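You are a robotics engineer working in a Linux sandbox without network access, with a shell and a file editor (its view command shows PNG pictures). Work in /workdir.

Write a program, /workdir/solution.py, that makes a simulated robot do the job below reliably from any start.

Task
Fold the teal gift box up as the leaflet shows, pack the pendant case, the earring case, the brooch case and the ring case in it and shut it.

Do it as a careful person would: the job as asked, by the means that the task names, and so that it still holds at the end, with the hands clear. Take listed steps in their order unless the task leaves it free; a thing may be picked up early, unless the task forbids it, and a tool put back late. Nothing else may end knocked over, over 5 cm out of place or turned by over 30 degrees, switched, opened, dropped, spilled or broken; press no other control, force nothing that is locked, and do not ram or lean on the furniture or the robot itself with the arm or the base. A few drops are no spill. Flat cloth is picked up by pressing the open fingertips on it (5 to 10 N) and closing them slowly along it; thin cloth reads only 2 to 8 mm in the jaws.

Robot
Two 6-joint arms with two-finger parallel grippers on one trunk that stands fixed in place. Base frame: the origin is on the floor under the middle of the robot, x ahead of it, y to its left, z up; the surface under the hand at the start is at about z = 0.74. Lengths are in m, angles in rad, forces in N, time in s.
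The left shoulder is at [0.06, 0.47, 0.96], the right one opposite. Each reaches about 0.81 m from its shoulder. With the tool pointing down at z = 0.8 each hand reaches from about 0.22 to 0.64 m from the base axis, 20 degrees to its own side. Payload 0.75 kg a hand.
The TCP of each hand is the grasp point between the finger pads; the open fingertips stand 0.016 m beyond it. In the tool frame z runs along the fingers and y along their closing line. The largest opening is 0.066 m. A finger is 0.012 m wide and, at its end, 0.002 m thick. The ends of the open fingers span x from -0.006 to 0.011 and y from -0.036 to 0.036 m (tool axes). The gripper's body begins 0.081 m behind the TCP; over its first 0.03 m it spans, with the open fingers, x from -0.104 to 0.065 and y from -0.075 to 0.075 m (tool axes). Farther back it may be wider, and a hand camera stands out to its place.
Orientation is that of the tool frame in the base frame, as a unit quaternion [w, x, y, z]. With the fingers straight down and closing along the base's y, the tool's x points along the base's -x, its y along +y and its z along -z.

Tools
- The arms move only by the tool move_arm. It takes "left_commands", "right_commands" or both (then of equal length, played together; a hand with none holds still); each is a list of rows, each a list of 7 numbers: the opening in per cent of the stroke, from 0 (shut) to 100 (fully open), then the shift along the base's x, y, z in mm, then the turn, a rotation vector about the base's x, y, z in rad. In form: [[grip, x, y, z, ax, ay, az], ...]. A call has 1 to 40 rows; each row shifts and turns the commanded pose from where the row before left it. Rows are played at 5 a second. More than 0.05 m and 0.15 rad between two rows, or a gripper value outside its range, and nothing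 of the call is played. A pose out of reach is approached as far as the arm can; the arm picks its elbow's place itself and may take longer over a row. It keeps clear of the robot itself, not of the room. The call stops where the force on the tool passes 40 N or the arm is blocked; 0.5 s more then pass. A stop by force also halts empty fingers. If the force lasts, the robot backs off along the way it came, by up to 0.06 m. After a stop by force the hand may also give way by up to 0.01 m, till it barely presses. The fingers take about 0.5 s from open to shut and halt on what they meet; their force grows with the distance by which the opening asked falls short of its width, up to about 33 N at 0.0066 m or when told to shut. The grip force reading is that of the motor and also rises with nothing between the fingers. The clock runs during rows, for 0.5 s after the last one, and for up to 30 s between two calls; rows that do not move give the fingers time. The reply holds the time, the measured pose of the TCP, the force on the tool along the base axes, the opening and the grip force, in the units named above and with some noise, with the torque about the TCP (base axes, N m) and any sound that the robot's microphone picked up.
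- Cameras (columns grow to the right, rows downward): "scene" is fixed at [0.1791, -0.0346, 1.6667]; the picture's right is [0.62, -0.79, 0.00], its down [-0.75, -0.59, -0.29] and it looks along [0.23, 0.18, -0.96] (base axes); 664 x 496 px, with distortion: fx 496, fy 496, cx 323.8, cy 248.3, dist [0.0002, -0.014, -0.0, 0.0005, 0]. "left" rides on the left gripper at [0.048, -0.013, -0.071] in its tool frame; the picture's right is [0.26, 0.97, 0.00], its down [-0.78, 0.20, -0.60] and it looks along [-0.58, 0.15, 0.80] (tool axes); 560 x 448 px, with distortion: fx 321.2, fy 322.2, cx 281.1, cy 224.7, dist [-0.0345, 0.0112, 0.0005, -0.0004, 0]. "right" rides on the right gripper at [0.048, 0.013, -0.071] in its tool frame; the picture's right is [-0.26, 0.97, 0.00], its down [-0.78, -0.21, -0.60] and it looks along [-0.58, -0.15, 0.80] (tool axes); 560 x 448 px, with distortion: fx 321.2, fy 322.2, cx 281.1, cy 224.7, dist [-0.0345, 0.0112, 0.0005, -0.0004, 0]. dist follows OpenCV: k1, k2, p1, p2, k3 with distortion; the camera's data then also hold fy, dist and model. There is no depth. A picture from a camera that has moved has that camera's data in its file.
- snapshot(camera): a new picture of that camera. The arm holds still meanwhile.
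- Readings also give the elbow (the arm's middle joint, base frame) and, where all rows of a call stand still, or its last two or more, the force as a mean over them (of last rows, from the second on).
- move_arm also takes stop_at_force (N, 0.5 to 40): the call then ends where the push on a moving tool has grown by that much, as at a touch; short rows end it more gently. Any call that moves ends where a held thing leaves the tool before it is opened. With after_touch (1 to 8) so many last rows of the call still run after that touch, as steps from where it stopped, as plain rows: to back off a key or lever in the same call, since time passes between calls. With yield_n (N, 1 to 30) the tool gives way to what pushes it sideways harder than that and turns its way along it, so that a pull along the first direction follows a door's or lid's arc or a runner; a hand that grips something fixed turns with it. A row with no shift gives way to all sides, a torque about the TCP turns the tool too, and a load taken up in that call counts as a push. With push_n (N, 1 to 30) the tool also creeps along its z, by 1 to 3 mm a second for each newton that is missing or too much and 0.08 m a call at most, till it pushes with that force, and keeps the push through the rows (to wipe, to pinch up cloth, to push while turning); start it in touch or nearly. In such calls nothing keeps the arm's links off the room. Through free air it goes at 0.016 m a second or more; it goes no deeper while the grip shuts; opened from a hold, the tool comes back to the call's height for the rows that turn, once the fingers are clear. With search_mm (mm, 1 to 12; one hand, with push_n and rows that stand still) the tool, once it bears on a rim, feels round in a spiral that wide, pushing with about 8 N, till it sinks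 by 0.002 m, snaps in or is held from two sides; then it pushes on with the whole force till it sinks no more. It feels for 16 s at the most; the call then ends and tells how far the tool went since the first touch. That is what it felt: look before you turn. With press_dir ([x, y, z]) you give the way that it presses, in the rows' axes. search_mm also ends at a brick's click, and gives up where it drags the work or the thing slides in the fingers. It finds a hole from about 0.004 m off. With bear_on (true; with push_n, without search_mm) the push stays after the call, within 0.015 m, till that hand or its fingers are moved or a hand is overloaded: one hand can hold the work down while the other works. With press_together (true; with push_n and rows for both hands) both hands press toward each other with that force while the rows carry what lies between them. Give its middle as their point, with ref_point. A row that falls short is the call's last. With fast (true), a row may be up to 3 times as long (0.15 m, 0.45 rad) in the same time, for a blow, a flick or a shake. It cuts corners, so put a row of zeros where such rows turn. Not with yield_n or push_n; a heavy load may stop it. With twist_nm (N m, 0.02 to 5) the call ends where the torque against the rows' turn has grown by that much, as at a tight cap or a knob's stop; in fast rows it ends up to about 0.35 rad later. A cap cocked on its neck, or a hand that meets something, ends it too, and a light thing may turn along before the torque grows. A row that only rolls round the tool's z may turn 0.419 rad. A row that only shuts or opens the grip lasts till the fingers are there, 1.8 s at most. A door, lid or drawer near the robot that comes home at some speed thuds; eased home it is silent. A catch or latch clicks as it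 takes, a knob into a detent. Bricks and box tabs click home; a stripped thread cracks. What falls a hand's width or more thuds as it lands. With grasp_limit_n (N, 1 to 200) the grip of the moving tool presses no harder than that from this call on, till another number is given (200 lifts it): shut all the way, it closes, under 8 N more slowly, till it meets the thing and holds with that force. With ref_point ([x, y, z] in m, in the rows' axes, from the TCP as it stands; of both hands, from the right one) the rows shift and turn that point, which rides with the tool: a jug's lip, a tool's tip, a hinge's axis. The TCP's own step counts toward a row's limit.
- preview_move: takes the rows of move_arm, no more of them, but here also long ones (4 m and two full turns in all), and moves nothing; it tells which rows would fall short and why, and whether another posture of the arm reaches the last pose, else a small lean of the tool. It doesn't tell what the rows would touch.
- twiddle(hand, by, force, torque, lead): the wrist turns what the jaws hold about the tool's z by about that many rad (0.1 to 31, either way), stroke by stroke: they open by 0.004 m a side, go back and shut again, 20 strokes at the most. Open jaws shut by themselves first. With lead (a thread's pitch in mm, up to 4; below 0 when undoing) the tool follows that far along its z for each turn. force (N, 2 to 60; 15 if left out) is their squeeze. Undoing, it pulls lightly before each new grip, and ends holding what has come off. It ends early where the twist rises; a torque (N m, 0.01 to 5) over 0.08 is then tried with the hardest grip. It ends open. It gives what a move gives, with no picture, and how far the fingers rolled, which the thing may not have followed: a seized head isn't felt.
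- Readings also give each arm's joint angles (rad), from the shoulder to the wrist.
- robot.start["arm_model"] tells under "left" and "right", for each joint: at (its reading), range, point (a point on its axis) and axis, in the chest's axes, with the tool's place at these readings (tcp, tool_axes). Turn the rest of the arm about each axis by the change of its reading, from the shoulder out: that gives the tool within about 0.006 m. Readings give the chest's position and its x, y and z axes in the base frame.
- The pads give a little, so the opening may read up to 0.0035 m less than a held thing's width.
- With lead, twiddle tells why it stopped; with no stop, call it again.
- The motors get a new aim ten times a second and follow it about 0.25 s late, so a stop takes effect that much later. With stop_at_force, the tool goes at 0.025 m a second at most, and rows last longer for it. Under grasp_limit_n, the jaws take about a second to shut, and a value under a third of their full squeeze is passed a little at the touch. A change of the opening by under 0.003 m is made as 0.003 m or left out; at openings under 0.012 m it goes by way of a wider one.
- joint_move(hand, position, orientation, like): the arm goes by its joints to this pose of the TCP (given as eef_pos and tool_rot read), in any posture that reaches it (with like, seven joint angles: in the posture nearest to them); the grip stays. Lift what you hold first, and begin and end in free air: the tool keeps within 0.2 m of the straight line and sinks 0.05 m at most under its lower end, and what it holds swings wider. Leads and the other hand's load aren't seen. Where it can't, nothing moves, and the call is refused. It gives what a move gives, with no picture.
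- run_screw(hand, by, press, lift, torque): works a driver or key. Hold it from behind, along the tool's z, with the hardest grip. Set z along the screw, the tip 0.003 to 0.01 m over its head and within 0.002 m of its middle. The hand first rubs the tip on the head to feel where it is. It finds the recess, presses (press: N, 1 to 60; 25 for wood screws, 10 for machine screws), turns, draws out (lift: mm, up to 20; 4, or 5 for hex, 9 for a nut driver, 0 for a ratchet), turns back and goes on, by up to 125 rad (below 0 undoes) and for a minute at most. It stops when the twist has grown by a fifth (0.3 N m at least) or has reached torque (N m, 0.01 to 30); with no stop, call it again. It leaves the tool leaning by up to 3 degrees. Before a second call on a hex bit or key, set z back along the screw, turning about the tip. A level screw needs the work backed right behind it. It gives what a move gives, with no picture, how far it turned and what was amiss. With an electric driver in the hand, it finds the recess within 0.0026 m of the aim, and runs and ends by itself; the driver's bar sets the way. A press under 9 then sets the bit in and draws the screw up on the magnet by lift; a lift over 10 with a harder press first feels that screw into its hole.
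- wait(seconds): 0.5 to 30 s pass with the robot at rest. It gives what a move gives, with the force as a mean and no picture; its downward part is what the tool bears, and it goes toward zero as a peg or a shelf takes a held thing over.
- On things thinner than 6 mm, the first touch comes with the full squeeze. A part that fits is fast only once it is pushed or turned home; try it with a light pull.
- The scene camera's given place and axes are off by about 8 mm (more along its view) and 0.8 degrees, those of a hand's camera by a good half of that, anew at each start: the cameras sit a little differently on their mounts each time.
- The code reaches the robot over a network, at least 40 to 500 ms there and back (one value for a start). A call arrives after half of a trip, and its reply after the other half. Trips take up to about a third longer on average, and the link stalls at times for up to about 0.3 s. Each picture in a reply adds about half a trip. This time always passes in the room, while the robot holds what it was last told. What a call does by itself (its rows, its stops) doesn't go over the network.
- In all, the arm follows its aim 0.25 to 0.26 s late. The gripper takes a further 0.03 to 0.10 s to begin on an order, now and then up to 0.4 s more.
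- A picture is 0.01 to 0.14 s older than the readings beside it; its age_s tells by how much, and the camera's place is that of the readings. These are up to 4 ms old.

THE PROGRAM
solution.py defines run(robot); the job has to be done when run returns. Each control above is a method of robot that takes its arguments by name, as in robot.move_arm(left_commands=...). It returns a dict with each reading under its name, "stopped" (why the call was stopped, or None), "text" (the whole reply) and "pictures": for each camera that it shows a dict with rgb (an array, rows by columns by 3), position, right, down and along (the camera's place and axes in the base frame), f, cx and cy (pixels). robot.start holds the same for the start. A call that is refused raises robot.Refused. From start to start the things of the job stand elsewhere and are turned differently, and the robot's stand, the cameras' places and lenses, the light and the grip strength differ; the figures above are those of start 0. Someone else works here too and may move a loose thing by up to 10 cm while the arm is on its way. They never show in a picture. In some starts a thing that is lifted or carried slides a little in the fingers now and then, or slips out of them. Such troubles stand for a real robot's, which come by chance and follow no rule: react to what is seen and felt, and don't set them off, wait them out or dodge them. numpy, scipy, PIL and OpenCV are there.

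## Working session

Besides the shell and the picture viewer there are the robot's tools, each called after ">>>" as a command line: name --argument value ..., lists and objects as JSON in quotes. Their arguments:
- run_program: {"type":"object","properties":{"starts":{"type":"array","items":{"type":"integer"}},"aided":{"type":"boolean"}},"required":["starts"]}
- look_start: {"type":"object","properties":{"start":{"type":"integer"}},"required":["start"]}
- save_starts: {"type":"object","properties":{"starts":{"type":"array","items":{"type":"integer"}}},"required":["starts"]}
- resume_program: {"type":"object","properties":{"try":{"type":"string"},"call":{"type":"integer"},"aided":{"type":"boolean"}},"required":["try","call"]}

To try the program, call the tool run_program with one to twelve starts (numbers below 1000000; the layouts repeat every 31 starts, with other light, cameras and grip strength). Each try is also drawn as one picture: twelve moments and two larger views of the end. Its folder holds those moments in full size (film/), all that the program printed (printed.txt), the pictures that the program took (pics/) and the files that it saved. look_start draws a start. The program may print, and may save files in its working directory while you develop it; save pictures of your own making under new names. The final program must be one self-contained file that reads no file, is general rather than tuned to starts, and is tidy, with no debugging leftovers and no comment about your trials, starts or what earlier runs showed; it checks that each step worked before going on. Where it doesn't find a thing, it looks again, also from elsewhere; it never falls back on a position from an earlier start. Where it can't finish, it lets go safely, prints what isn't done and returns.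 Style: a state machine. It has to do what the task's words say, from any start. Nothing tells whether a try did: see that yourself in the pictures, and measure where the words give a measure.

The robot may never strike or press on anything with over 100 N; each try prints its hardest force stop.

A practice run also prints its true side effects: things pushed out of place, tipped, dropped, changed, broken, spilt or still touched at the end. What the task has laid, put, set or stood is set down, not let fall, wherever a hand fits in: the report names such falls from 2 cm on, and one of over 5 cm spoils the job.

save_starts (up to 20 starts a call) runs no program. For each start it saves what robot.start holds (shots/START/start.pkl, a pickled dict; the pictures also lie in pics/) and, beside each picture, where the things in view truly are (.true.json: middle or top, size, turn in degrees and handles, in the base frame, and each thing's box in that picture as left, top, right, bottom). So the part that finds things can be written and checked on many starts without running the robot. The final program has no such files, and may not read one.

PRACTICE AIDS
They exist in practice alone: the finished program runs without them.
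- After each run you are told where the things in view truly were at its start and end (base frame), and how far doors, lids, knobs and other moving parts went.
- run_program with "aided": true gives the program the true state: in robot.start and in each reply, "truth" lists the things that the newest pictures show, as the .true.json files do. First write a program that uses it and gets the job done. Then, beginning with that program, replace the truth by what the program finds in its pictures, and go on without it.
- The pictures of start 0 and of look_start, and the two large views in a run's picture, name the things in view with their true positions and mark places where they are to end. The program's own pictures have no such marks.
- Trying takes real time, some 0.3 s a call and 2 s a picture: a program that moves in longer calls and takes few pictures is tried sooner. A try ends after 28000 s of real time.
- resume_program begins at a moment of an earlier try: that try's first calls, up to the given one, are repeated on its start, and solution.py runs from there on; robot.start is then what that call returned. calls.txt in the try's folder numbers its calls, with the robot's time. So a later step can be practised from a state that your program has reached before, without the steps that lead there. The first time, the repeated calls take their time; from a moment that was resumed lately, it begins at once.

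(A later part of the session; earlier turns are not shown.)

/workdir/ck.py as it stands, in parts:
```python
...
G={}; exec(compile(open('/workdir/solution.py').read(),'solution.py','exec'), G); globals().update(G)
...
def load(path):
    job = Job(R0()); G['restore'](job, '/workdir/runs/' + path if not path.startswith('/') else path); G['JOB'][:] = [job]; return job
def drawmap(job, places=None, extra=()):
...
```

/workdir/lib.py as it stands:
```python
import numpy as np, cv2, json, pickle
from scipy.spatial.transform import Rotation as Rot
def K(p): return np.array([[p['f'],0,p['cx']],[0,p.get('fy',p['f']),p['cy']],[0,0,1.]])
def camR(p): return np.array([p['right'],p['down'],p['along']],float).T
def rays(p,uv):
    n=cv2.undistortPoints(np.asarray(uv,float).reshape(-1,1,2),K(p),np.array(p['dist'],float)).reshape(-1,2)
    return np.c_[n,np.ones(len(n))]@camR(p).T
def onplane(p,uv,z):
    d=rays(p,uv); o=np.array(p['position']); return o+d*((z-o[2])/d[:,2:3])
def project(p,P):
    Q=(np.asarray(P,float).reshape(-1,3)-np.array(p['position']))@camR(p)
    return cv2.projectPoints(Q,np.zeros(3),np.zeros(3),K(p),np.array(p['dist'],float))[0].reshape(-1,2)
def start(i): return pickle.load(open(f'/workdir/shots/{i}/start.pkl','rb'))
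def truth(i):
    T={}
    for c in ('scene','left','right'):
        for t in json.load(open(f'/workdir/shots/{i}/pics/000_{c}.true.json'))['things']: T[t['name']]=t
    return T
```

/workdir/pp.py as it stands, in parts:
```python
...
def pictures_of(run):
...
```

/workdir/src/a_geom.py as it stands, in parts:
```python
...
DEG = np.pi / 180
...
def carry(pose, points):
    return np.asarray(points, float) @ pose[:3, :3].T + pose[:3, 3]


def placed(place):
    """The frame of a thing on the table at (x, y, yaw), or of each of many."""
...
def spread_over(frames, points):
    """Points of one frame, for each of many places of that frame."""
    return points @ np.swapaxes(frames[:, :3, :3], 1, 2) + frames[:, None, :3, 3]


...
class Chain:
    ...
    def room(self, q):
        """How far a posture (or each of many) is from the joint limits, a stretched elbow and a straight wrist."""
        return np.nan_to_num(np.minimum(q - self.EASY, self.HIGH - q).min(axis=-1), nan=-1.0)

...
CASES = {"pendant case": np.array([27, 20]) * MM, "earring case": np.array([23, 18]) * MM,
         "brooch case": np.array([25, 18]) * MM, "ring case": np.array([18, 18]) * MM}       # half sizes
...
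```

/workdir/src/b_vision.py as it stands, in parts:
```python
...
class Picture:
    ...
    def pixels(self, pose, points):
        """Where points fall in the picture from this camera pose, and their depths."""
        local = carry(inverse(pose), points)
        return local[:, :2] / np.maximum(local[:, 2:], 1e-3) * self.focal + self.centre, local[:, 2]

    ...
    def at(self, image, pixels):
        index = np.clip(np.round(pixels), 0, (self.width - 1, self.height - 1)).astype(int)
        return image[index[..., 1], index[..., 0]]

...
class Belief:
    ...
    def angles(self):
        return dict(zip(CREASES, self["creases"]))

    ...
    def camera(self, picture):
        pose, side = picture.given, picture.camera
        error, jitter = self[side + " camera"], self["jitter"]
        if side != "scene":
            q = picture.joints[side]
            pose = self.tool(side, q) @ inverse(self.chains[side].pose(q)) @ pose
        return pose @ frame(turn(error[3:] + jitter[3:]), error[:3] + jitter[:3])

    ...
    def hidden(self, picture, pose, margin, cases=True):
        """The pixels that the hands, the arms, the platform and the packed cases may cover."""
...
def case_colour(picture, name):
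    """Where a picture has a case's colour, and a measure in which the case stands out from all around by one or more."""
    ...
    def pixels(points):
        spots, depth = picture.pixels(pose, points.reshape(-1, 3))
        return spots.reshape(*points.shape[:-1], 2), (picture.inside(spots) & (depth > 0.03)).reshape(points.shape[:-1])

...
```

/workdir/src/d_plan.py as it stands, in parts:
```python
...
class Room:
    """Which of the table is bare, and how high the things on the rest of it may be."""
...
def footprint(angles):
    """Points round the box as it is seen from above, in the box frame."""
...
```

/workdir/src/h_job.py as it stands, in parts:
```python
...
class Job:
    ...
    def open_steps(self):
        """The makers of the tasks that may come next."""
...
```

```bash
cd /workdir; cat > t74.py <<'E'
import pickle,sys,numpy as np,bisect
for r in sys.argv[1:]:
    C=pickle.load(open('runs/%s/calls.pkl'%r,'rb')); last=None; ln=0
    P=[(int(l.split()[0]),l.split(None,3)[3][:28]+' '+(l.rstrip()[-24:] if not l.rstrip().endswith((')]','[]')) else '')) for l in open('runs/%s/log.txt'%r) if ' PLAN ' in l]
    for n,name,kw,rep in C:
        t=rep.get('truth'); 
        if not t: continue
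        t=t['things'] if isinstance(t,dict) else t
        for x in t:
            if x['name']=='order tray':
                v=np.r_[np.array(x['centre'][:2])*1000,x['yaw']]
                if last is None or abs(v-last).max()>2.5: print(r,'%d-%d'%(ln,n),v.round(),[p for p in P if ln-30<p[0]<=n][-2:]); last=v
                ln=n
E
python t74.py 084_start62 084_start67 084_start66 084_start68 084_start70 | cut -c1-230; for d in runs/084_start*; do echo -n "${d:9} "; grep "case s pend" $d/log.txt | awk '{printf "%s ", $5}'; echo; done; cat t72.py | head -30
```

```text
084_start62 0-3 [406. -35. -24.] []
084_start62 157-182 [440. -49. -39.] [(166, 'fold the right front ear in  )] 4 [366.  239.3  -5.6]'), (175, 'fold the right front ear in  ')]
084_start62 402-473 [473. -67. -55.] [(449, 'fold the left wing up right  ] 14 [463.3 173.2  88. ]'), (458, 'fold the left wing up right  ')]
084_start62 475-568 [479. -71. -58.] [(527, 'raise the back wall left 0.0 ] 13 [320.3 190.5 277.3]'), (536, 'raise the back wall left 0.2 ')]
084_start62 616-617 [475. -72. -57.] [(599, 'pack the pendant case left 0 ')]
084_start62 651-652 [465. -79. -56.] [(630, 'pack the pendant case left 0 [] 1 [331.2 206.8 266.8]'), (643, 'pack the pendant case left 0 ')]
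084_start62 752-753 [455. -96. -55.] [(744, 'pack the brooch case left 0. ')]
084_start62 775-776 [ 453. -100.  -54.] [(767, 'pack the brooch case left 0. ')]
084_start67 0-1 [418. -60.   0.] []
084_start67 181-209 [434. -72.  -4.] [(198, 'fold the right back ear in l )] 6 [362.2 188.1 -32.1]'), (207, 'fold the right back ear in l ')]
084_start67 672-718 [495. -85. -25.] [(668, 'shut the lid left 0.25 [0.0, )] 5 [356.3  92.4   3.7]'), (677, 'shut the lid left 0.34 [0.0, ')]
084_start66 0-1 [351. -32. -89.] []
084_start66 143-169 [358. -51. -86.] [(158, 'fold the right front ear in  )] 7 [336.7 211.4   1.8]'), (167, 'fold the left front ear in l ')]
084_start66 717-718 [357. -47. -87.] [(708, 'pack the earring case left 0 ')]
084_start68 0-1 [ 306. -101.    8.] []
084_start68 112-134 [ 302. -107.    7.] [(127, 'fold the left front ear in l 4 [ 311.2  151.7 -132. ]'), (129, 'fold the left front ear in l 4 [ 356.1  121.5 -132.1]')]
084_start68 158-185 [ 301. -110.    6.] [(158, 'fold the right back ear in r 2 [ 382.3   93.9 -130.2]'), (167, 'fold the right front ear in  ')]
084_start70 0-1 [ 425. -170.   88.] []
start62 1.00 0.50 0.00 0.00 0.00 0.00 0.22 0.08 
start64 0.96 0.97 
start65 0.93 0.93 0.92 
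start66 1.00 0.00 0.00 
start67 1.00 0.00 0.00 
start68 0.99 0.99 
start70 1.00 1.00 1.00 
start71 0.64 0.65 0.65 0.68 0.00 0.00 0.00 0.00 0.00 0.00 0.00 0.00 0.00 0.00 0.00 0.00 0.00 0.00 0.00 0.00 0.09 0.09 0.00 0.00 0.00 0.00 0.09 0.00 0.09 
start74 1.00 0.00 0.00 
start75 0.52 0.88 0.95 
start76 0.00 0.91 0.94 
start77 1.00 0.75 0.82 0.83 0.79 
from pp import *
import re
fc=G['_find_case']
for run in sys.argv[1:]:
    starts,pics,C=pictures_of(run); cks=sorted(int(f.split('_')[-1][:-4]) for f in glob.glob('runs/%s/ck_*'%run)); out=[]
    for l in open('runs/%s/log.txt'%run):
        m=re.match(r'\s*(\d+)  case (\w) pend (\S+) .*\(\[(\S+), (\S+), \S+\], (\S+),',l)
        if not m or int(m[1]) not in pics: continue
        n=int(m[1]); ck=[c for c in cks if c>=n] or cks[-1:]
        if len(out)>9: break
        B=load('%s/ck_%d.pkl'%(run,ck[0])).rig.belief; t=np.array([float(m[4]),float(m[5]),float(m[6])*DEG])
        pl,sc=fc(B,pics[n][0](),'pendant case',t,0.03)
        out.append('%s %s>%.2f%s'%(m[2],m[3],sc,'' if pl is None else '(%.0f,%.0f)'%(np.linalg.norm(pl[:2]-t[:2])*1000,abs(wrap(2*(pl[2]-t[2])))/2/DEG)))
    print(run[-2:],' '.join(out))
```

```bash
cd /workdir; cat pp.py ck.py; ls runs/084_start62/pics | grep scene | tr '\n' ' '
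```

```text
from ck import *
import glob, json, os
from PIL import Image
def pictures_of(run):
    d='/workdir/runs/'+run; C=pickle.load(open(d+'/calls.pkl','rb')); fs=sorted(f for f in glob.glob(d+'/pics/*.png') if '/000_' not in f)
    r=R0(); rig=Rig(r); out={}; k=0; T={}
    def mk(f,cam):
        data=json.load(open(f[:-4]+'.json')); data['rgb']=np.array(Image.open(f).convert('RGB'))
        return Picture(cam,data,J,W)
    first=True
    for n,name,kw,rep in C:
        if name!='snapshot' and 'left_eef_pos' in rep:
            rig.read(rep)
        if name=='snapshot':
            J={s:h.q for s,h in rig.hands.items()}; W={s:h.width for s,h in rig.hands.items()}
            t=rep.get('truth'); t=t['things'] if isinstance(t,dict) else t or []
            T={**T,**{x['name']:x for x in t}}
            assert kw['camera'] in fs[k], (n,fs[k])
            out[n]=(lambda f=fs[k],cam=kw['camera'],J=J,W=W: Picture(cam,{**json.load(open(f[:-4]+'.json')),'rgb':np.array(Image.open(f).convert('RGB'))},J,W), kw['camera'], T); k+=1
    # start pictures: joints from the camera's place
    starts=[]
    for cam in ('left','right','scene'):
        data=json.load(open(d+'/pics/000_%s.json'%cam)); data['rgb']=np.array(Image.open(d+'/pics/000_%s.png'%cam).convert('RGB')); starts.append((cam,data))
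    s0=lib.start(0); J={}
    for cam,data in starts[:2]:
        r0=Rig(R0()); p0=r0.picture(cam,s0); mount=inverse(Chain(cam).pose(r0.hands[cam].q))@p0.given
        given=Picture(cam,data,{},{}).given; J[cam]=Chain(cam).joints(given@inverse(mount))
    return [Picture(c,dt,J,{'left':.066,'right':.066}) for c,dt in starts], out, C
def first_look(starts):
    B=Belief()
    for p in starts[:2]: B.fit_tips(p)
    B.guess('place',find_blank(B,starts),[0.02,0.02,0.06]); [B.fit_box(p) for p in starts]
    return B
THE=G['THEIRS']
def true_belief(B0,T):
    B=Belief(); B.restore(B0.state()); b=T['teal gift box']
    B.guess('place',[b['centre'][0],b['centre'][1],b['yaw']*DEG],[1e-5,1e-5,1e-5])
    for k in CREASES:
        t=T.get('teal gift box '+THE.get(k,k))
        B.guess(k,t['now']*DEG if t else 0,0.3*DEG if t else 5*DEG)
    return B
def free_fit(B0,p,T):
    B=true_belief(B0,T); c=B.cov
    for name in ('left','right','left camera','right camera','scene camera'):
        B.guess(name,B[name],1e-6)
    B.JITTER=np.array([0.008]*3+[0.03]*3); B.guess('jitter',0,B.JITTER)
    ok=B.fit_box(p)
    if not ok: return None
    i=B.part['jitter']; return B.camera(p), B.cov[np.ix_(i,i)], B['jitter'].copy(), B.quality
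import sys, pickle, numpy as np, cv2, time
G={}; exec(compile(open('/workdir/solution.py').read(),'solution.py','exec'), G); globals().update(G)
import lib
class R0:
    def __init__(s): s.start = lib.start(0); s.n = 0; s.truth = {}; s.Refused = RuntimeError
def load(path):
    job = Job(R0()); G['restore'](job, '/workdir/runs/' + path if not path.startswith('/') else path); G['JOB'][:] = [job]; return job
def drawmap(job, places=None, extra=()):
    rig = job.rig; room = rig.room; k = 3
    im = np.full(room.SHAPE + (3,), 255, np.uint8); im[~room.bare.reshape(room.SHAPE)] = 200
    im[room.distances < 0] = (120, 120, 120); im[room.heights > 0.1] //= 2
    im = cv2.resize(im, None, fx=k, fy=k, interpolation=cv2.INTER_NEAREST)
    def px(p): q = (np.asarray(p)[..., :2] - room.CORNER) / room.CELL * k; return np.round(q[..., ::-1]).astype(np.int32)
    def box(B, col):
        fr = panel_frames(B, rig.belief.angles())
        for s in SOLIDS: cv2.polylines(im, [px(carry(fr[s.panel], s.vertices[:len(s.corners)]))], True, col, 1)
    if places is not None:
        for b in places.boxes: cv2.circle(im, tuple(px(b[:3, 3]).tolist()), 2, (0, 160, 255), -1)
    box(rig.belief.box(), (128, 128, 0))
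    for B in extra: box(B, (0, 0, 255))
    for n, p in room.cases.items(): cv2.circle(im, tuple(px(p).tolist()), 8, (0, 0, 200), 1)
    cv2.line(im, tuple(px(np.array([BODY_X, -1])).tolist()), tuple(px(np.array([BODY_X, 1])).tolist()), (255, 0, 0), 1)
    return im[::-1, ::-1][90:-60, 90:-270]
000_scene.json 000_scene.png 035_scene.json 035_scene.png 107_scene.json 107_scene.png 166_scene.json 166_scene.png 200_scene.json 200_scene.png 233_scene.json 233_scene.png 293_scene.json 293_scene.png 304_scene.json 304_scene.png 351_scene.json 351_scene.png 441_scene.json 441_scene.png 499_scene.json 499_scene.png 548_scene.json 548_scene.png 580_scene.json 580_scene.png 621_scene.json 621_scene.png 636_scene.json 636_scene.png 647_scene.json 647_scene.png 651_scene.json 651_scene.png 666_scene.json 666_scene.png 676_scene.json 676_scene.png 680_scene.json 680_scene.png 684_scene.json 684_scene.png 695_scene.json 695_scene.png 714_scene.json 714_scene.png 718_scene.json 718_scene.png 722_scene.json 722_scene.png 733_scene.json 733_scene.png 757_scene.json 757_scene.png 761_scene.json 761_scene.png 772_scene.json 772_scene.png 796_scene.json 796_scene.png 815_scene.json 815_scene.png 819_scene.json 819_scene.png 838_scene.json 838_scene.png 842_scene.json 842_scene.png 870_scene.json 870_scene.png 874_scene.json 874_scene.png 885_scene.json 885_scene.png 
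```

```bash
cd /workdir; cat > t75.py <<'E'
from pp import *
ims=[]
for run,n in (('084_start62',567),('084_start66',None),('084_start67',548),('084_start71',0),('084_start71',None),('084_start74',None),('084_start76',0),('084_start75',0)):
    starts,pics,C=pictures_of(run)
    L=[l for l in open('runs/%s/log.txt'%run) if 'case s pend' in l]
    if n is None: n=int([l for l in L if 'pend 0.00' in l][0].split()[0])
    l=[l for l in L if int(l.split()[0])==n][0]
    cks=sorted(int(f.split('_')[-1][:-4]) for f in glob.glob('runs/%s/ck_*'%run)); ck=([c for c in cks if c>=n] or cks[-1:])[0]
    B=load('%s/ck_%d.pkl'%(run,ck)).rig.belief; p=pics[n][0]() if n else starts[2]
    t=eval(l[l.rindex('(['):])[0]; u=p.pixels(B.camera(p),np.array([t])+(0,0,0.008))[0][0].astype(int)
    col,m=case_colour(p,'pendant case'); hid=B.hidden(p,B.camera(p),4,cases=False)
    sl=np.s_[u[1]-50:u[1]+50,u[0]-50:u[0]+50]
    a=p.rgb[sl][...,::-1].clip(0,255).astype(np.uint8); b=np.dstack([col[sl]*255,hid[sl]*128,np.zeros_like(col[sl])]).astype(np.uint8)
    ims.append(cv2.resize(np.r_[a,b],None,fx=2,fy=2,interpolation=cv2.INTER_NEAREST))
    lg=np.log(p.rgb+4); print(run,n,p.rgb[u[1],u[0]].round(),'p70',np.exp(np.percentile(lg[...,1],70))-4,'hid',hid[u[1],u[0]])
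cv2.imwrite('v1.png',np.concatenate(ims,axis=1))
E
python t75.py
```

```text
084_start62 567 [33. 30. 28.] p70 99.723564 hid True
084_start66 26 [53. 47. 39.] p70 108.91599 hid True
084_start67 548 [26. 23. 21.] p70 117.03112 hid TrueTraceback (most recent call last):
  File "/workdir/t75.py", line 7, in <module>
    l=[l for l in L if int(l.split()[0])==n][0]
      ~~~~~~~~~~~~~~~~~~~~~~~~~~~~~~~~~~~~~~^^^
IndexError: list index out of range
```

View /workdir/v1.png

```text
The path /workdir/v1.png does not exist. Please provide a valid path.
```

```bash
cd /workdir; cat > t75.py <<'E'
from pp import *
ims=[]
for run,n in (('084_start62',567),('084_start66',26),('084_start71',-1),('084_start71',-2),('084_start74',-2),('084_start76',-1)):
    starts,pics,C=pictures_of(run)
    L=[l for l in open('runs/%s/log.txt'%run) if 'case s pend' in l]
    if n==-1: n=int(L[1].split()[0]) if '71' in run else int(L[0].split()[0])
    if n==-2: n=int([l for l in L if 'pend 0.00' in l][0].split()[0])
    l=[l for l in L if int(l.split()[0])==n][0]
    cks=sorted(int(f.split('_')[-1][:-4]) for f in glob.glob('runs/%s/ck_*'%run)); ck=([c for c in cks if c>=n] or cks[-1:])[0]
    B=load('%s/ck_%d.pkl'%(run,ck)).rig.belief; p=pics[n][0]() if n in pics else starts[2]
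    t=eval(l[l.rindex('(['):])[0]; u=p.pixels(B.camera(p),np.array([t])+(0,0,0.008))[0][0].astype(int)
    col,m=case_colour(p,'pendant case'); hid=B.hidden(p,B.camera(p),4,cases=False)
    a=np.ascontiguousarray(p.rgb[...,::-1].clip(0,255).astype(np.uint8))
    cv2.drawContours(a,cv2.findContours(hid.astype(np.uint8),cv2.RETR_LIST,cv2.CHAIN_APPROX_NONE)[0],-1,(0,255,255),1); cv2.circle(a,tuple(u.tolist()),20,(0,0,255),1)
    ims.append(cv2.resize(a,None,fx=0.8,fy=0.8,interpolation=cv2.INTER_AREA))
    lg=np.log(p.rgb+4); print(run,n,p.rgb[u[1],u[0]].round(),'p70',np.exp(np.percentile(lg[...,1],70))-4,'hid',hid[u[1],u[0]],p.given[:3,3]*1000)
cv2.imwrite('v1.png',np.r_[np.concatenate(ims[:3],axis=1),np.concatenate(ims[3:],axis=1)])
E
python t75.py
```

```text
084_start62 567 [33. 30. 28.] p70 99.723564 hid True [  95.8 -545.9 1224.2]
084_start66 26 [53. 47. 39.] p70 108.91599 hid True [ 204.7 -585.7 1232.7]
084_start71 30 [72. 70. 58.] p70 158.11995 hid False [-274.3 -461.9 1195.5]
084_start71 608 [46. 45. 41.] p70 158.14693 hid False [-274.3 -461.9 1195.5]
084_start74 28 [36. 33. 31.] p70 118.1716 hid True [ 236.8 -746.2 1158. ]
084_start76 2 [65. 60. 49.] p70 114.62414 hid True [ 368.5  356.1 1658.8]
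```

View /workdir/v1.png

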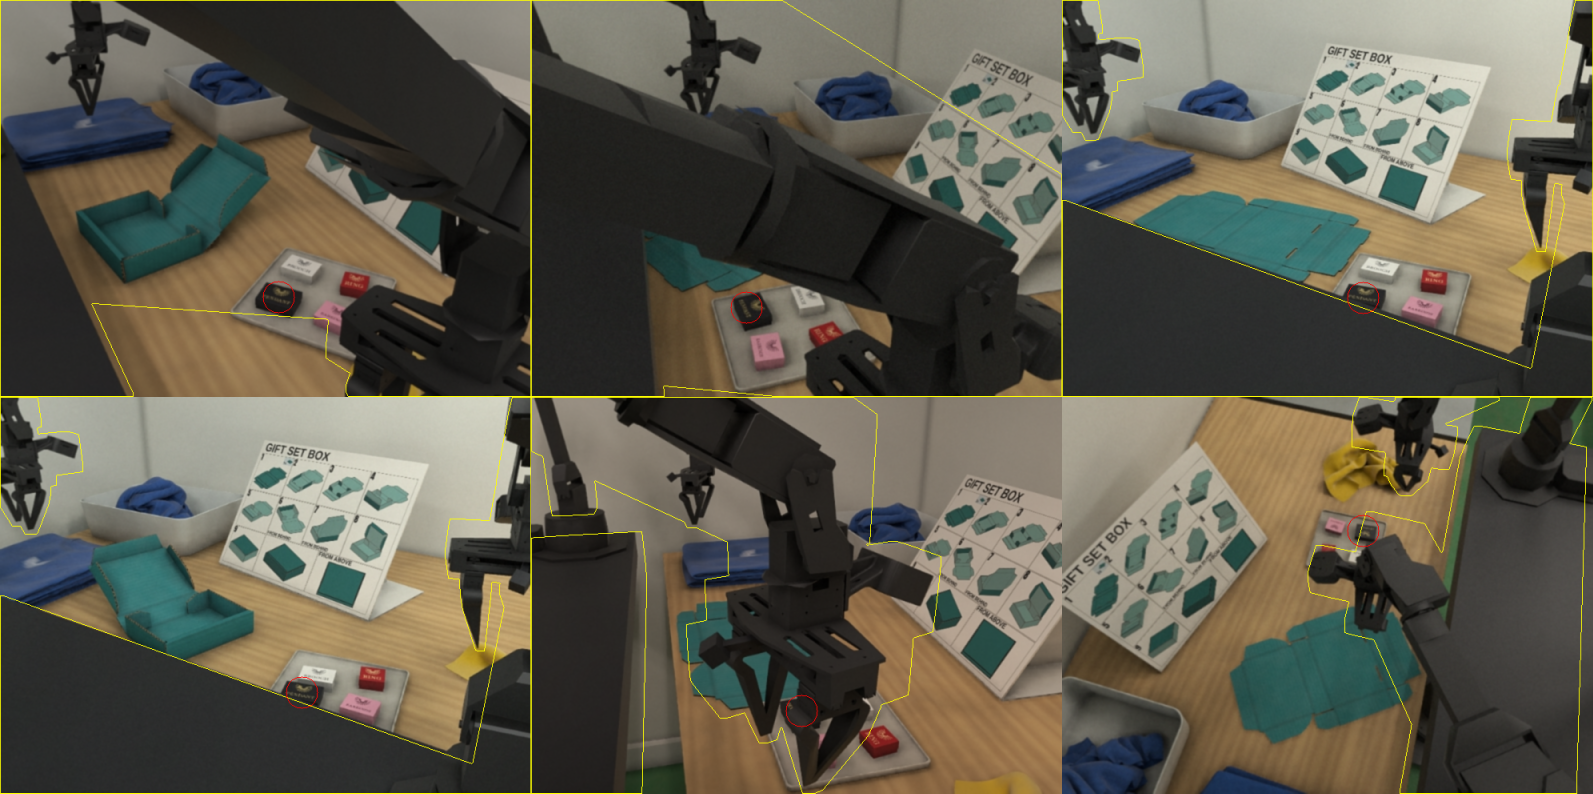

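```bash
cd /workdir; python - <<'E'
import json,glob,numpy as np
np.set_printoptions(precision=2,suppress=True)
seen={}
for f in glob.glob('shots/*/pics/000_scene.json')+glob.glob('shots/*/*scene.json')+glob.glob('runs/*/pics/000_scene.json'):
    d=json.load(open(f)); s=f.split('/')[1]; s=int(s.split('start')[-1]) if 'start' in s else int(s)
    seen[s]=d
print(' | '.join('%d %s'%(s,(np.array(seen[s]['position'])*100).round().astype(int).tolist()) for s in sorted(seen)).replace(', ',','))
E
grep -n "case\|TROUBLE\|PLAN.*pack\|PLAN.*shut" runs/084_start70/log.txt | tail -32 | cut -c1-130;  grep -n "case . pend\|TROUBLE\|PLAN.*back wall" runs/084_start71/log.txt | head -24 | cut -c1-130
```

```text
0 [18,-3,167] | 1 [4,-67,115] | 2 [-20,-34,122] | 3 [-14,-40,115] | 4 [7,4,168] | 5 [30,-65,104] | 6 [10,-67,118] | 7 [-27,-31,123] | 8 [19,-72,104] | 9 [-18,-53,123] | 10 [-17,-40,126] | 11 [32,-77,113] | 12 [12,-69,121] | 13 [11,-70,121] | 14 [-21,-40,115] | 15 [14,-115,122] | 16 [12,-67,124] | 17 [-19,-79,125] | 18 [-10,-43,117] | 19 [11,-64,111] | 20 [23,-71,119] | 21 [16,-73,119] | 22 [-23,-32,110] | 23 [15,-72,116] | 24 [-1,-30,153] | 25 [-14,-86,134] | 26 [20,-61,118] | 27 [17,-77,110] | 28 [42,35,170] | 29 [4,-107,130] | 30 [42,-100,132] | 31 [-15,-38,120] | 32 [30,-1,173] | 33 [-23,-30,124] | 34 [-18,-37,118] | 35 [20,28,172] | 36 [43,-64,114] | 37 [11,-15,167] | 38 [-18,-47,119] | 62 [10,-55,122] | 64 [-16,-47,104] | 65 [27,8,171] | 66 [20,-59,123] | 67 [23,-63,108] | 68 [22,-15,170] | 70 [34,-74,116] | 71 [-27,-46,120] | 74 [24,-75,116] | 75 [18,47,203] | 76 [37,36,166] | 77 [20,-85,111]
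388:580  case r pend 1.00 [ 469.4 -211.    92.5] ([0.464, -0.211, 0.752], 92.0, 0)
396:598  case r pend 1.00 [305.   39.7 159. ] ([0.304, 0.042, 0.751], 159.0, 0)
399:600  case s earr 0.97 [ 469.1 -128.8   84.3] ([0.466, -0.129, 0.752], 82.0, 0)
400:600  case s broo 0.67 [ 485.7 -255.     5.2] ([0.384, -0.209, 0.752], 85.0, 0)
401:600  case s ring 0.00 None ([0.386, -0.127, 0.752], 96.0, 0)
402:600 PLAN 0s pack the earring case right 0.30 [] []  
403:602  case r earr 1.00 [ 471.5 -129.5   82.6] ([0.466, -0.129, 0.752], 82.0, 0)
411:620  case r earr 1.00 [359.4  19.3 157.8] ([0.357, 0.021, 0.751], 158.0, 0)
414:622  case s broo 0.81 [ 488.2 -126.5   -3.2] ([0.384, -0.209, 0.752], 85.0, 0)
415:622  case s ring 0.91 [ 440.8 -138.6   96.1] ([0.438, -0.138, 0.752], 96.0, 0)
416:622 PLAN 1s pack the brooch case right 0.24 [] [] 4 [345.4  -6.8  18.7]
418:623 PLAN 1s pack the brooch case right 0.24 [] [] 4 [345.4  -6.8  18.7]
427:635  case s broo 0.80 [ 489.6 -127.    -2. ] ([0.385, -0.211, 0.752], 86.0, 0)
428:635  case s ring 1.00 [ 441.4 -139.5   97.1] ([0.439, -0.14, 0.752], 97.0, 0)
429:637  case r broo 0.75 [ 381.6 -201.9   -2. ] ([0.385, -0.211, 0.752], 86.0, 0)
430:639  case l broo 0.62 [489.5 -97.4 174.1] ([0.385, -0.211, 0.752], 86.0, 0)
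431:642  case r broo 0.60 [ 379.3 -203.7  172. ] ([0.385, -0.211, 0.752], 86.0, 0)
432:644  case s broo 0.79 [ 489.6 -127.1   -2.2] ([0.385, -0.211, 0.752], 86.0, 0)
433:646  case r broo 0.60 [ 482.3 -105.7    0.6] ([0.385, -0.211, 0.752], 86.0, 0)
434:649  case l broo 0.92 [385.4 -19.5  18. ] ([0.385, -0.211, 0.752], 86.0, 0)
436:651  case s ring 1.00 [ 441.4 -138.4   96.6] ([0.439, -0.14, 0.752], 97.0, 0)
437:651 PLAN 0s pack the ring case right 0.35 [] []  
438:653  case r ring 1.00 [ 442.  -139.8   96.6] ([0.439, -0.14, 0.752], 97.0, 0)
446:671  case r ring 1.00 [316.8   6.6 108.4] ([0.314, 0.007, 0.751], 108.0, 0)
447:671  case r broo 0.00 None ([0.385, -0.21, 0.752], 86.0, 0)
448:671  case r earr 1.00 [386.2 -20.5  17.6] ([0.383, -0.019, 0.751], -162.0, 0)
449:671  case r pend 0.42 [331.7 -31.7 112. ] ([0.323, -0.039, 0.751], -162.0, 0)
451:673  case r broo 0.00 None ([0.385, -0.21, 0.752], 86.0, 0)
452:673  case r pend 0.35 [334.7 -42.1  44.6] ([0.323, -0.039, 0.751], -162.0, 0)
454:676  case l broo 0.83 [385.9 -18.9  18.6] ([0.385, -0.21, 0.752], 86.0, 0)
455:676  case l pend 0.64 [326.2 -37.5  14.2] ([0.323, -0.039, 0.751], -162.0, 0)
457:676 PLAN 0s shut the lid left 0.31 [0.0, 0.489, 0.262, 1.0] [([-3, -64, 54], [0.0, 0.803, 0.0, 1.0])]  
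1:  2  case s pend 0.64 [ 297.9 -175.1  102.9] ([0.291, -0.178, 0.752], -76.0, 0)
16: 30  case s pend 0.65 [ 298.  -174.4  104.8] ([0.291, -0.178, 0.752], -76.0, 0)
373:544 PLAN 4s raise the back wall left 0.21 [0.17, 0.0, 0.5, -1.0] [([87, -14, 38], [0.0, 0.0, 0.733, 1.0])] 7 [375.7  89.7 -17.
375:546 PLAN 4s raise the back wall left 0.21 [0.17, 0.0, 0.5, -1.0] [([87, -14, 38], [0.0, 0.0, 0.733, 1.0])] 7 [375.9  89.8 -17.
382:555 PLAN 1s raise the back wall left 0.33 [0.155, 0.0, 0.5, -1.0] [([87, -14, 38], [0.0, 0.0, 0.733, 1.0])]  
398:582  case s pend 0.65 [ 295.8 -176.6  105.1] ([0.291, -0.178, 0.752], -76.0, 0)
402:584  case r pend 0.00 None ([0.291, -0.178, 0.752], -76.0, 0)
403:587  case l pend 0.00 None ([0.291, -0.178, 0.752], -76.0, 0)
404:590  case r pend 0.50 [ 302.3 -176.1  110.5] ([0.291, -0.178, 0.752], -76.0, 0)
405:593  case l pend 0.56 [ 302.9 -175.   106.8] ([0.291, -0.178, 0.752], -76.0, 0)
406:595  case s pend 0.68 [ 295.9 -176.6  105. ] ([0.291, -0.178, 0.752], -76.0, 0)
407:597  case r pend 0.00 None ([0.291, -0.178, 0.752], -76.0, 0)
408:600  case l pend 0.00 None ([0.291, -0.178, 0.752], -76.0, 0)
409:603  case r pend 0.00 None ([0.291, -0.178, 0.752], -76.0, 0)
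410:606  case l pend 0.00 None ([0.291, -0.178, 0.752], -76.0, 0)
411:608  case s pend 0.00 None ([0.291, -0.178, 0.752], -76.0, 0)
412:608 TROUBLE the pendant case is not to be seen
417:617  case s pend 0.00 None ([0.291, -0.178, 0.752], -76.0, 0)
421:619  case r pend 0.00 None ([0.291, -0.178, 0.752], -76.0, 0)
422:622  case l pend 0.26 [ 301.4 -116.5   58.5] ([0.291, -0.178, 0.752], -76.0, 0)
423:625  case r pend 0.00 None ([0.291, -0.178, 0.752], -76.0, 0)
424:628  case l pend 0.00 None ([0.291, -0.178, 0.752], -76.0, 0)
425:630  case s pend 0.00 None ([0.291, -0.178, 0.752], -76.0, 0)
426:632  case r pend 0.00 None ([0.291, -0.178, 0.752], -76.0, 0)
```

```bash
cd /workdir; cat > t76.py <<'E'
from pp import *
ims=[]; cache={}
for a in sys.argv[1:]:
    run,n,nm=a.split(':'); n=int(n); name=[c for c in CASES if c.startswith(nm)][0]
    if run not in cache: cache[run]=pictures_of(run)
    starts,pics,C=cache[run]
    cks=sorted(int(f.split('_')[-1][:-4]) for f in glob.glob('runs/%s/ck_*'%run)); ck=([c for c in cks if c<=n] or cks[:1])[-1]
    B=load('%s/ck_%d.pkl'%(run,ck)).rig.belief; p=pics[n][0](); t=pics[n][2][name]['centre']
    u=p.pixels(B.camera(p),np.array([t])+(0,0,0.008))[0][0].astype(int)
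    col,m=case_colour(p,name); hid=B.hidden(p,B.camera(p),4,cases=False)
    a=np.ascontiguousarray(p.rgb[...,::-1].clip(0,255).astype(np.uint8))
    for mask,c in ((hid,(0,255,255)),(col,(255,0,255))): cv2.drawContours(a,cv2.findContours(mask.astype(np.uint8),cv2.RETR_LIST,cv2.CHAIN_APPROX_NONE)[0],-1,c,1)
    cv2.circle(a,tuple(u.tolist()),3,(0,0,255),-1)
    ims.append(cv2.resize(a,(480,384),interpolation=cv2.INTER_AREA))
    lg=np.log(p.rgb+4); print(run,n,p.at(cv2.medianBlur(p.rgb.astype(np.uint8),15),u[None]),'p70 %.0f'%(np.exp(np.percentile(lg[...,1],70))-4))
while len(ims)%3: ims.append(ims[0]*0)
cv2.imwrite('v1.png',np.concatenate([np.concatenate(ims[i:i+3],axis=1) for i in range(0,len(ims),3)]))
E
python t76.py 084_start71:584:p 084_start71:587:p 084_start71:590:p 084_start70:637:b 084_start70:642:b 084_start70:649:b
```

```text
084_start71 584 [[52 52 49]] p70 145
084_start71 587 [[22 23 21]] p70 147
084_start71 590 [[45 41 33]] p70 161
084_start70 637 [[199 184 169]] p70 140
084_start70 642 [[191 176 163]] p70 146
084_start70 649 [[23 26 25]] p70 150
```

View /workdir/v1.png

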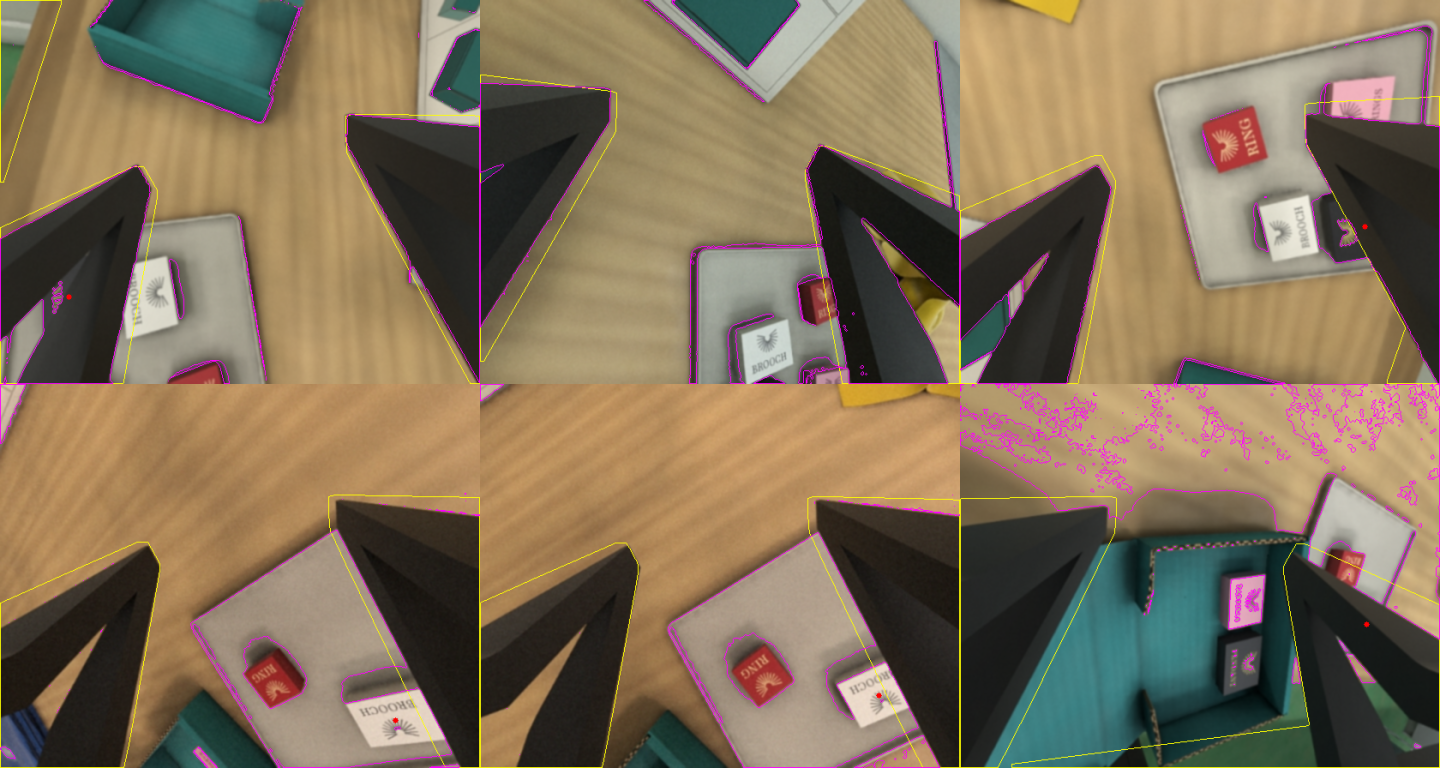

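```bash
cd /workdir; cat > t77.py <<'E'
from ck import *
ims=[]
for a in sys.argv[1:]:
    run,n=a.split(':'); job=load('%s/ck_%s.pkl'%(run,n)); rig=job.rig; t=time.time()
    steps=job.open_steps() if not run.endswith('x') else None
    plan,way=G['_plan_any'](rig,steps,0.05)
    im=np.ascontiguousarray(drawmap(job,None,[placed(w) for w in way[::2]+way[-1:]])); 
    tr=rig.robot.truth['order tray']; sz=np.array(tr['size'][:2])/2
    pts=carry(placed(np.r_[tr['centre'][:2],tr['yaw']*DEG]),np.array([[1,1,0],[1,-1,0],[-1,-1,0],[-1,1,0]])*np.r_[sz,0])
    q=(pts[:,:2]-Room.CORNER)/Room.CELL*3; px=np.c_[300*3-1-q[:,1]-90,190*3-1-q[:,0]-90].round().astype(np.int32)
    cv2.polylines(im,[px],True,(0,160,0),2)
    rim=spread_over(placed(np.array(way)),footprint(rig.belief.angles())) if way else None
    print(a,plan.task.name,'%.2f'%plan.score,tr['size'],None if rim is None else (rig.room.at(rig.room.distances,rim).min(axis=1)*1000).round(),'%.0fs'%(time.time()-t))
    ims.append(im)
while len(ims)%3: ims.append(ims[0]*0)
cv2.imwrite('v1.png',np.concatenate([np.concatenate(ims[i:i+3],axis=1) for i in range(0,len(ims),3)]))
E
ls runs/084_start62/ck_1[56]* runs/084_start62/ck_44* runs/084_start67/ck_19* runs/084_start67/ck_66* runs/084_start66/ck_15* runs/084_start68/ck_12*; python t77.py 084_start62:164 084_start62:447 084_start67:196 084_start67:666 084_start66:156 084_start68:127
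```

```text
runs/084_start62/ck_164.pkl
runs/084_start62/ck_447.pkl
runs/084_start66/ck_156.pkl
runs/084_start67/ck_196.pkl
runs/084_start67/ck_666.pkl
runs/084_start68/ck_127.pkl
084_start62:164 fold the right front ear in 0.24 [0.18, 0.18, 0.009] [21. 20. 20. 15.] 4s
084_start62:447 fold the left wing up 0.08 [0.18, 0.18, 0.009] [35. 43. 40. 53. 55. 50. 36. 25. 18. 21. 36. 47. 36. 25.] 19s
084_start67:196 fold the right back ear in 0.26 [0.18, 0.18, 0.009] [65. 58. 59. 40. 25. 15.] 2s
084_start67:666 shut the lid 0.25 [0.18, 0.18, 0.009] [15. 20. 15. 25. 20.] 1s
084_start66:156 fold the right front ear in 0.21 [0.18, 0.18, 0.009] [65. 49. 21. 10. -5. 10. 15.] 4s
084_start68:127 fold the left front ear in 0.30 [0.18, 0.18, 0.009] [ 52.  25.  -5. -38.] 9s
```

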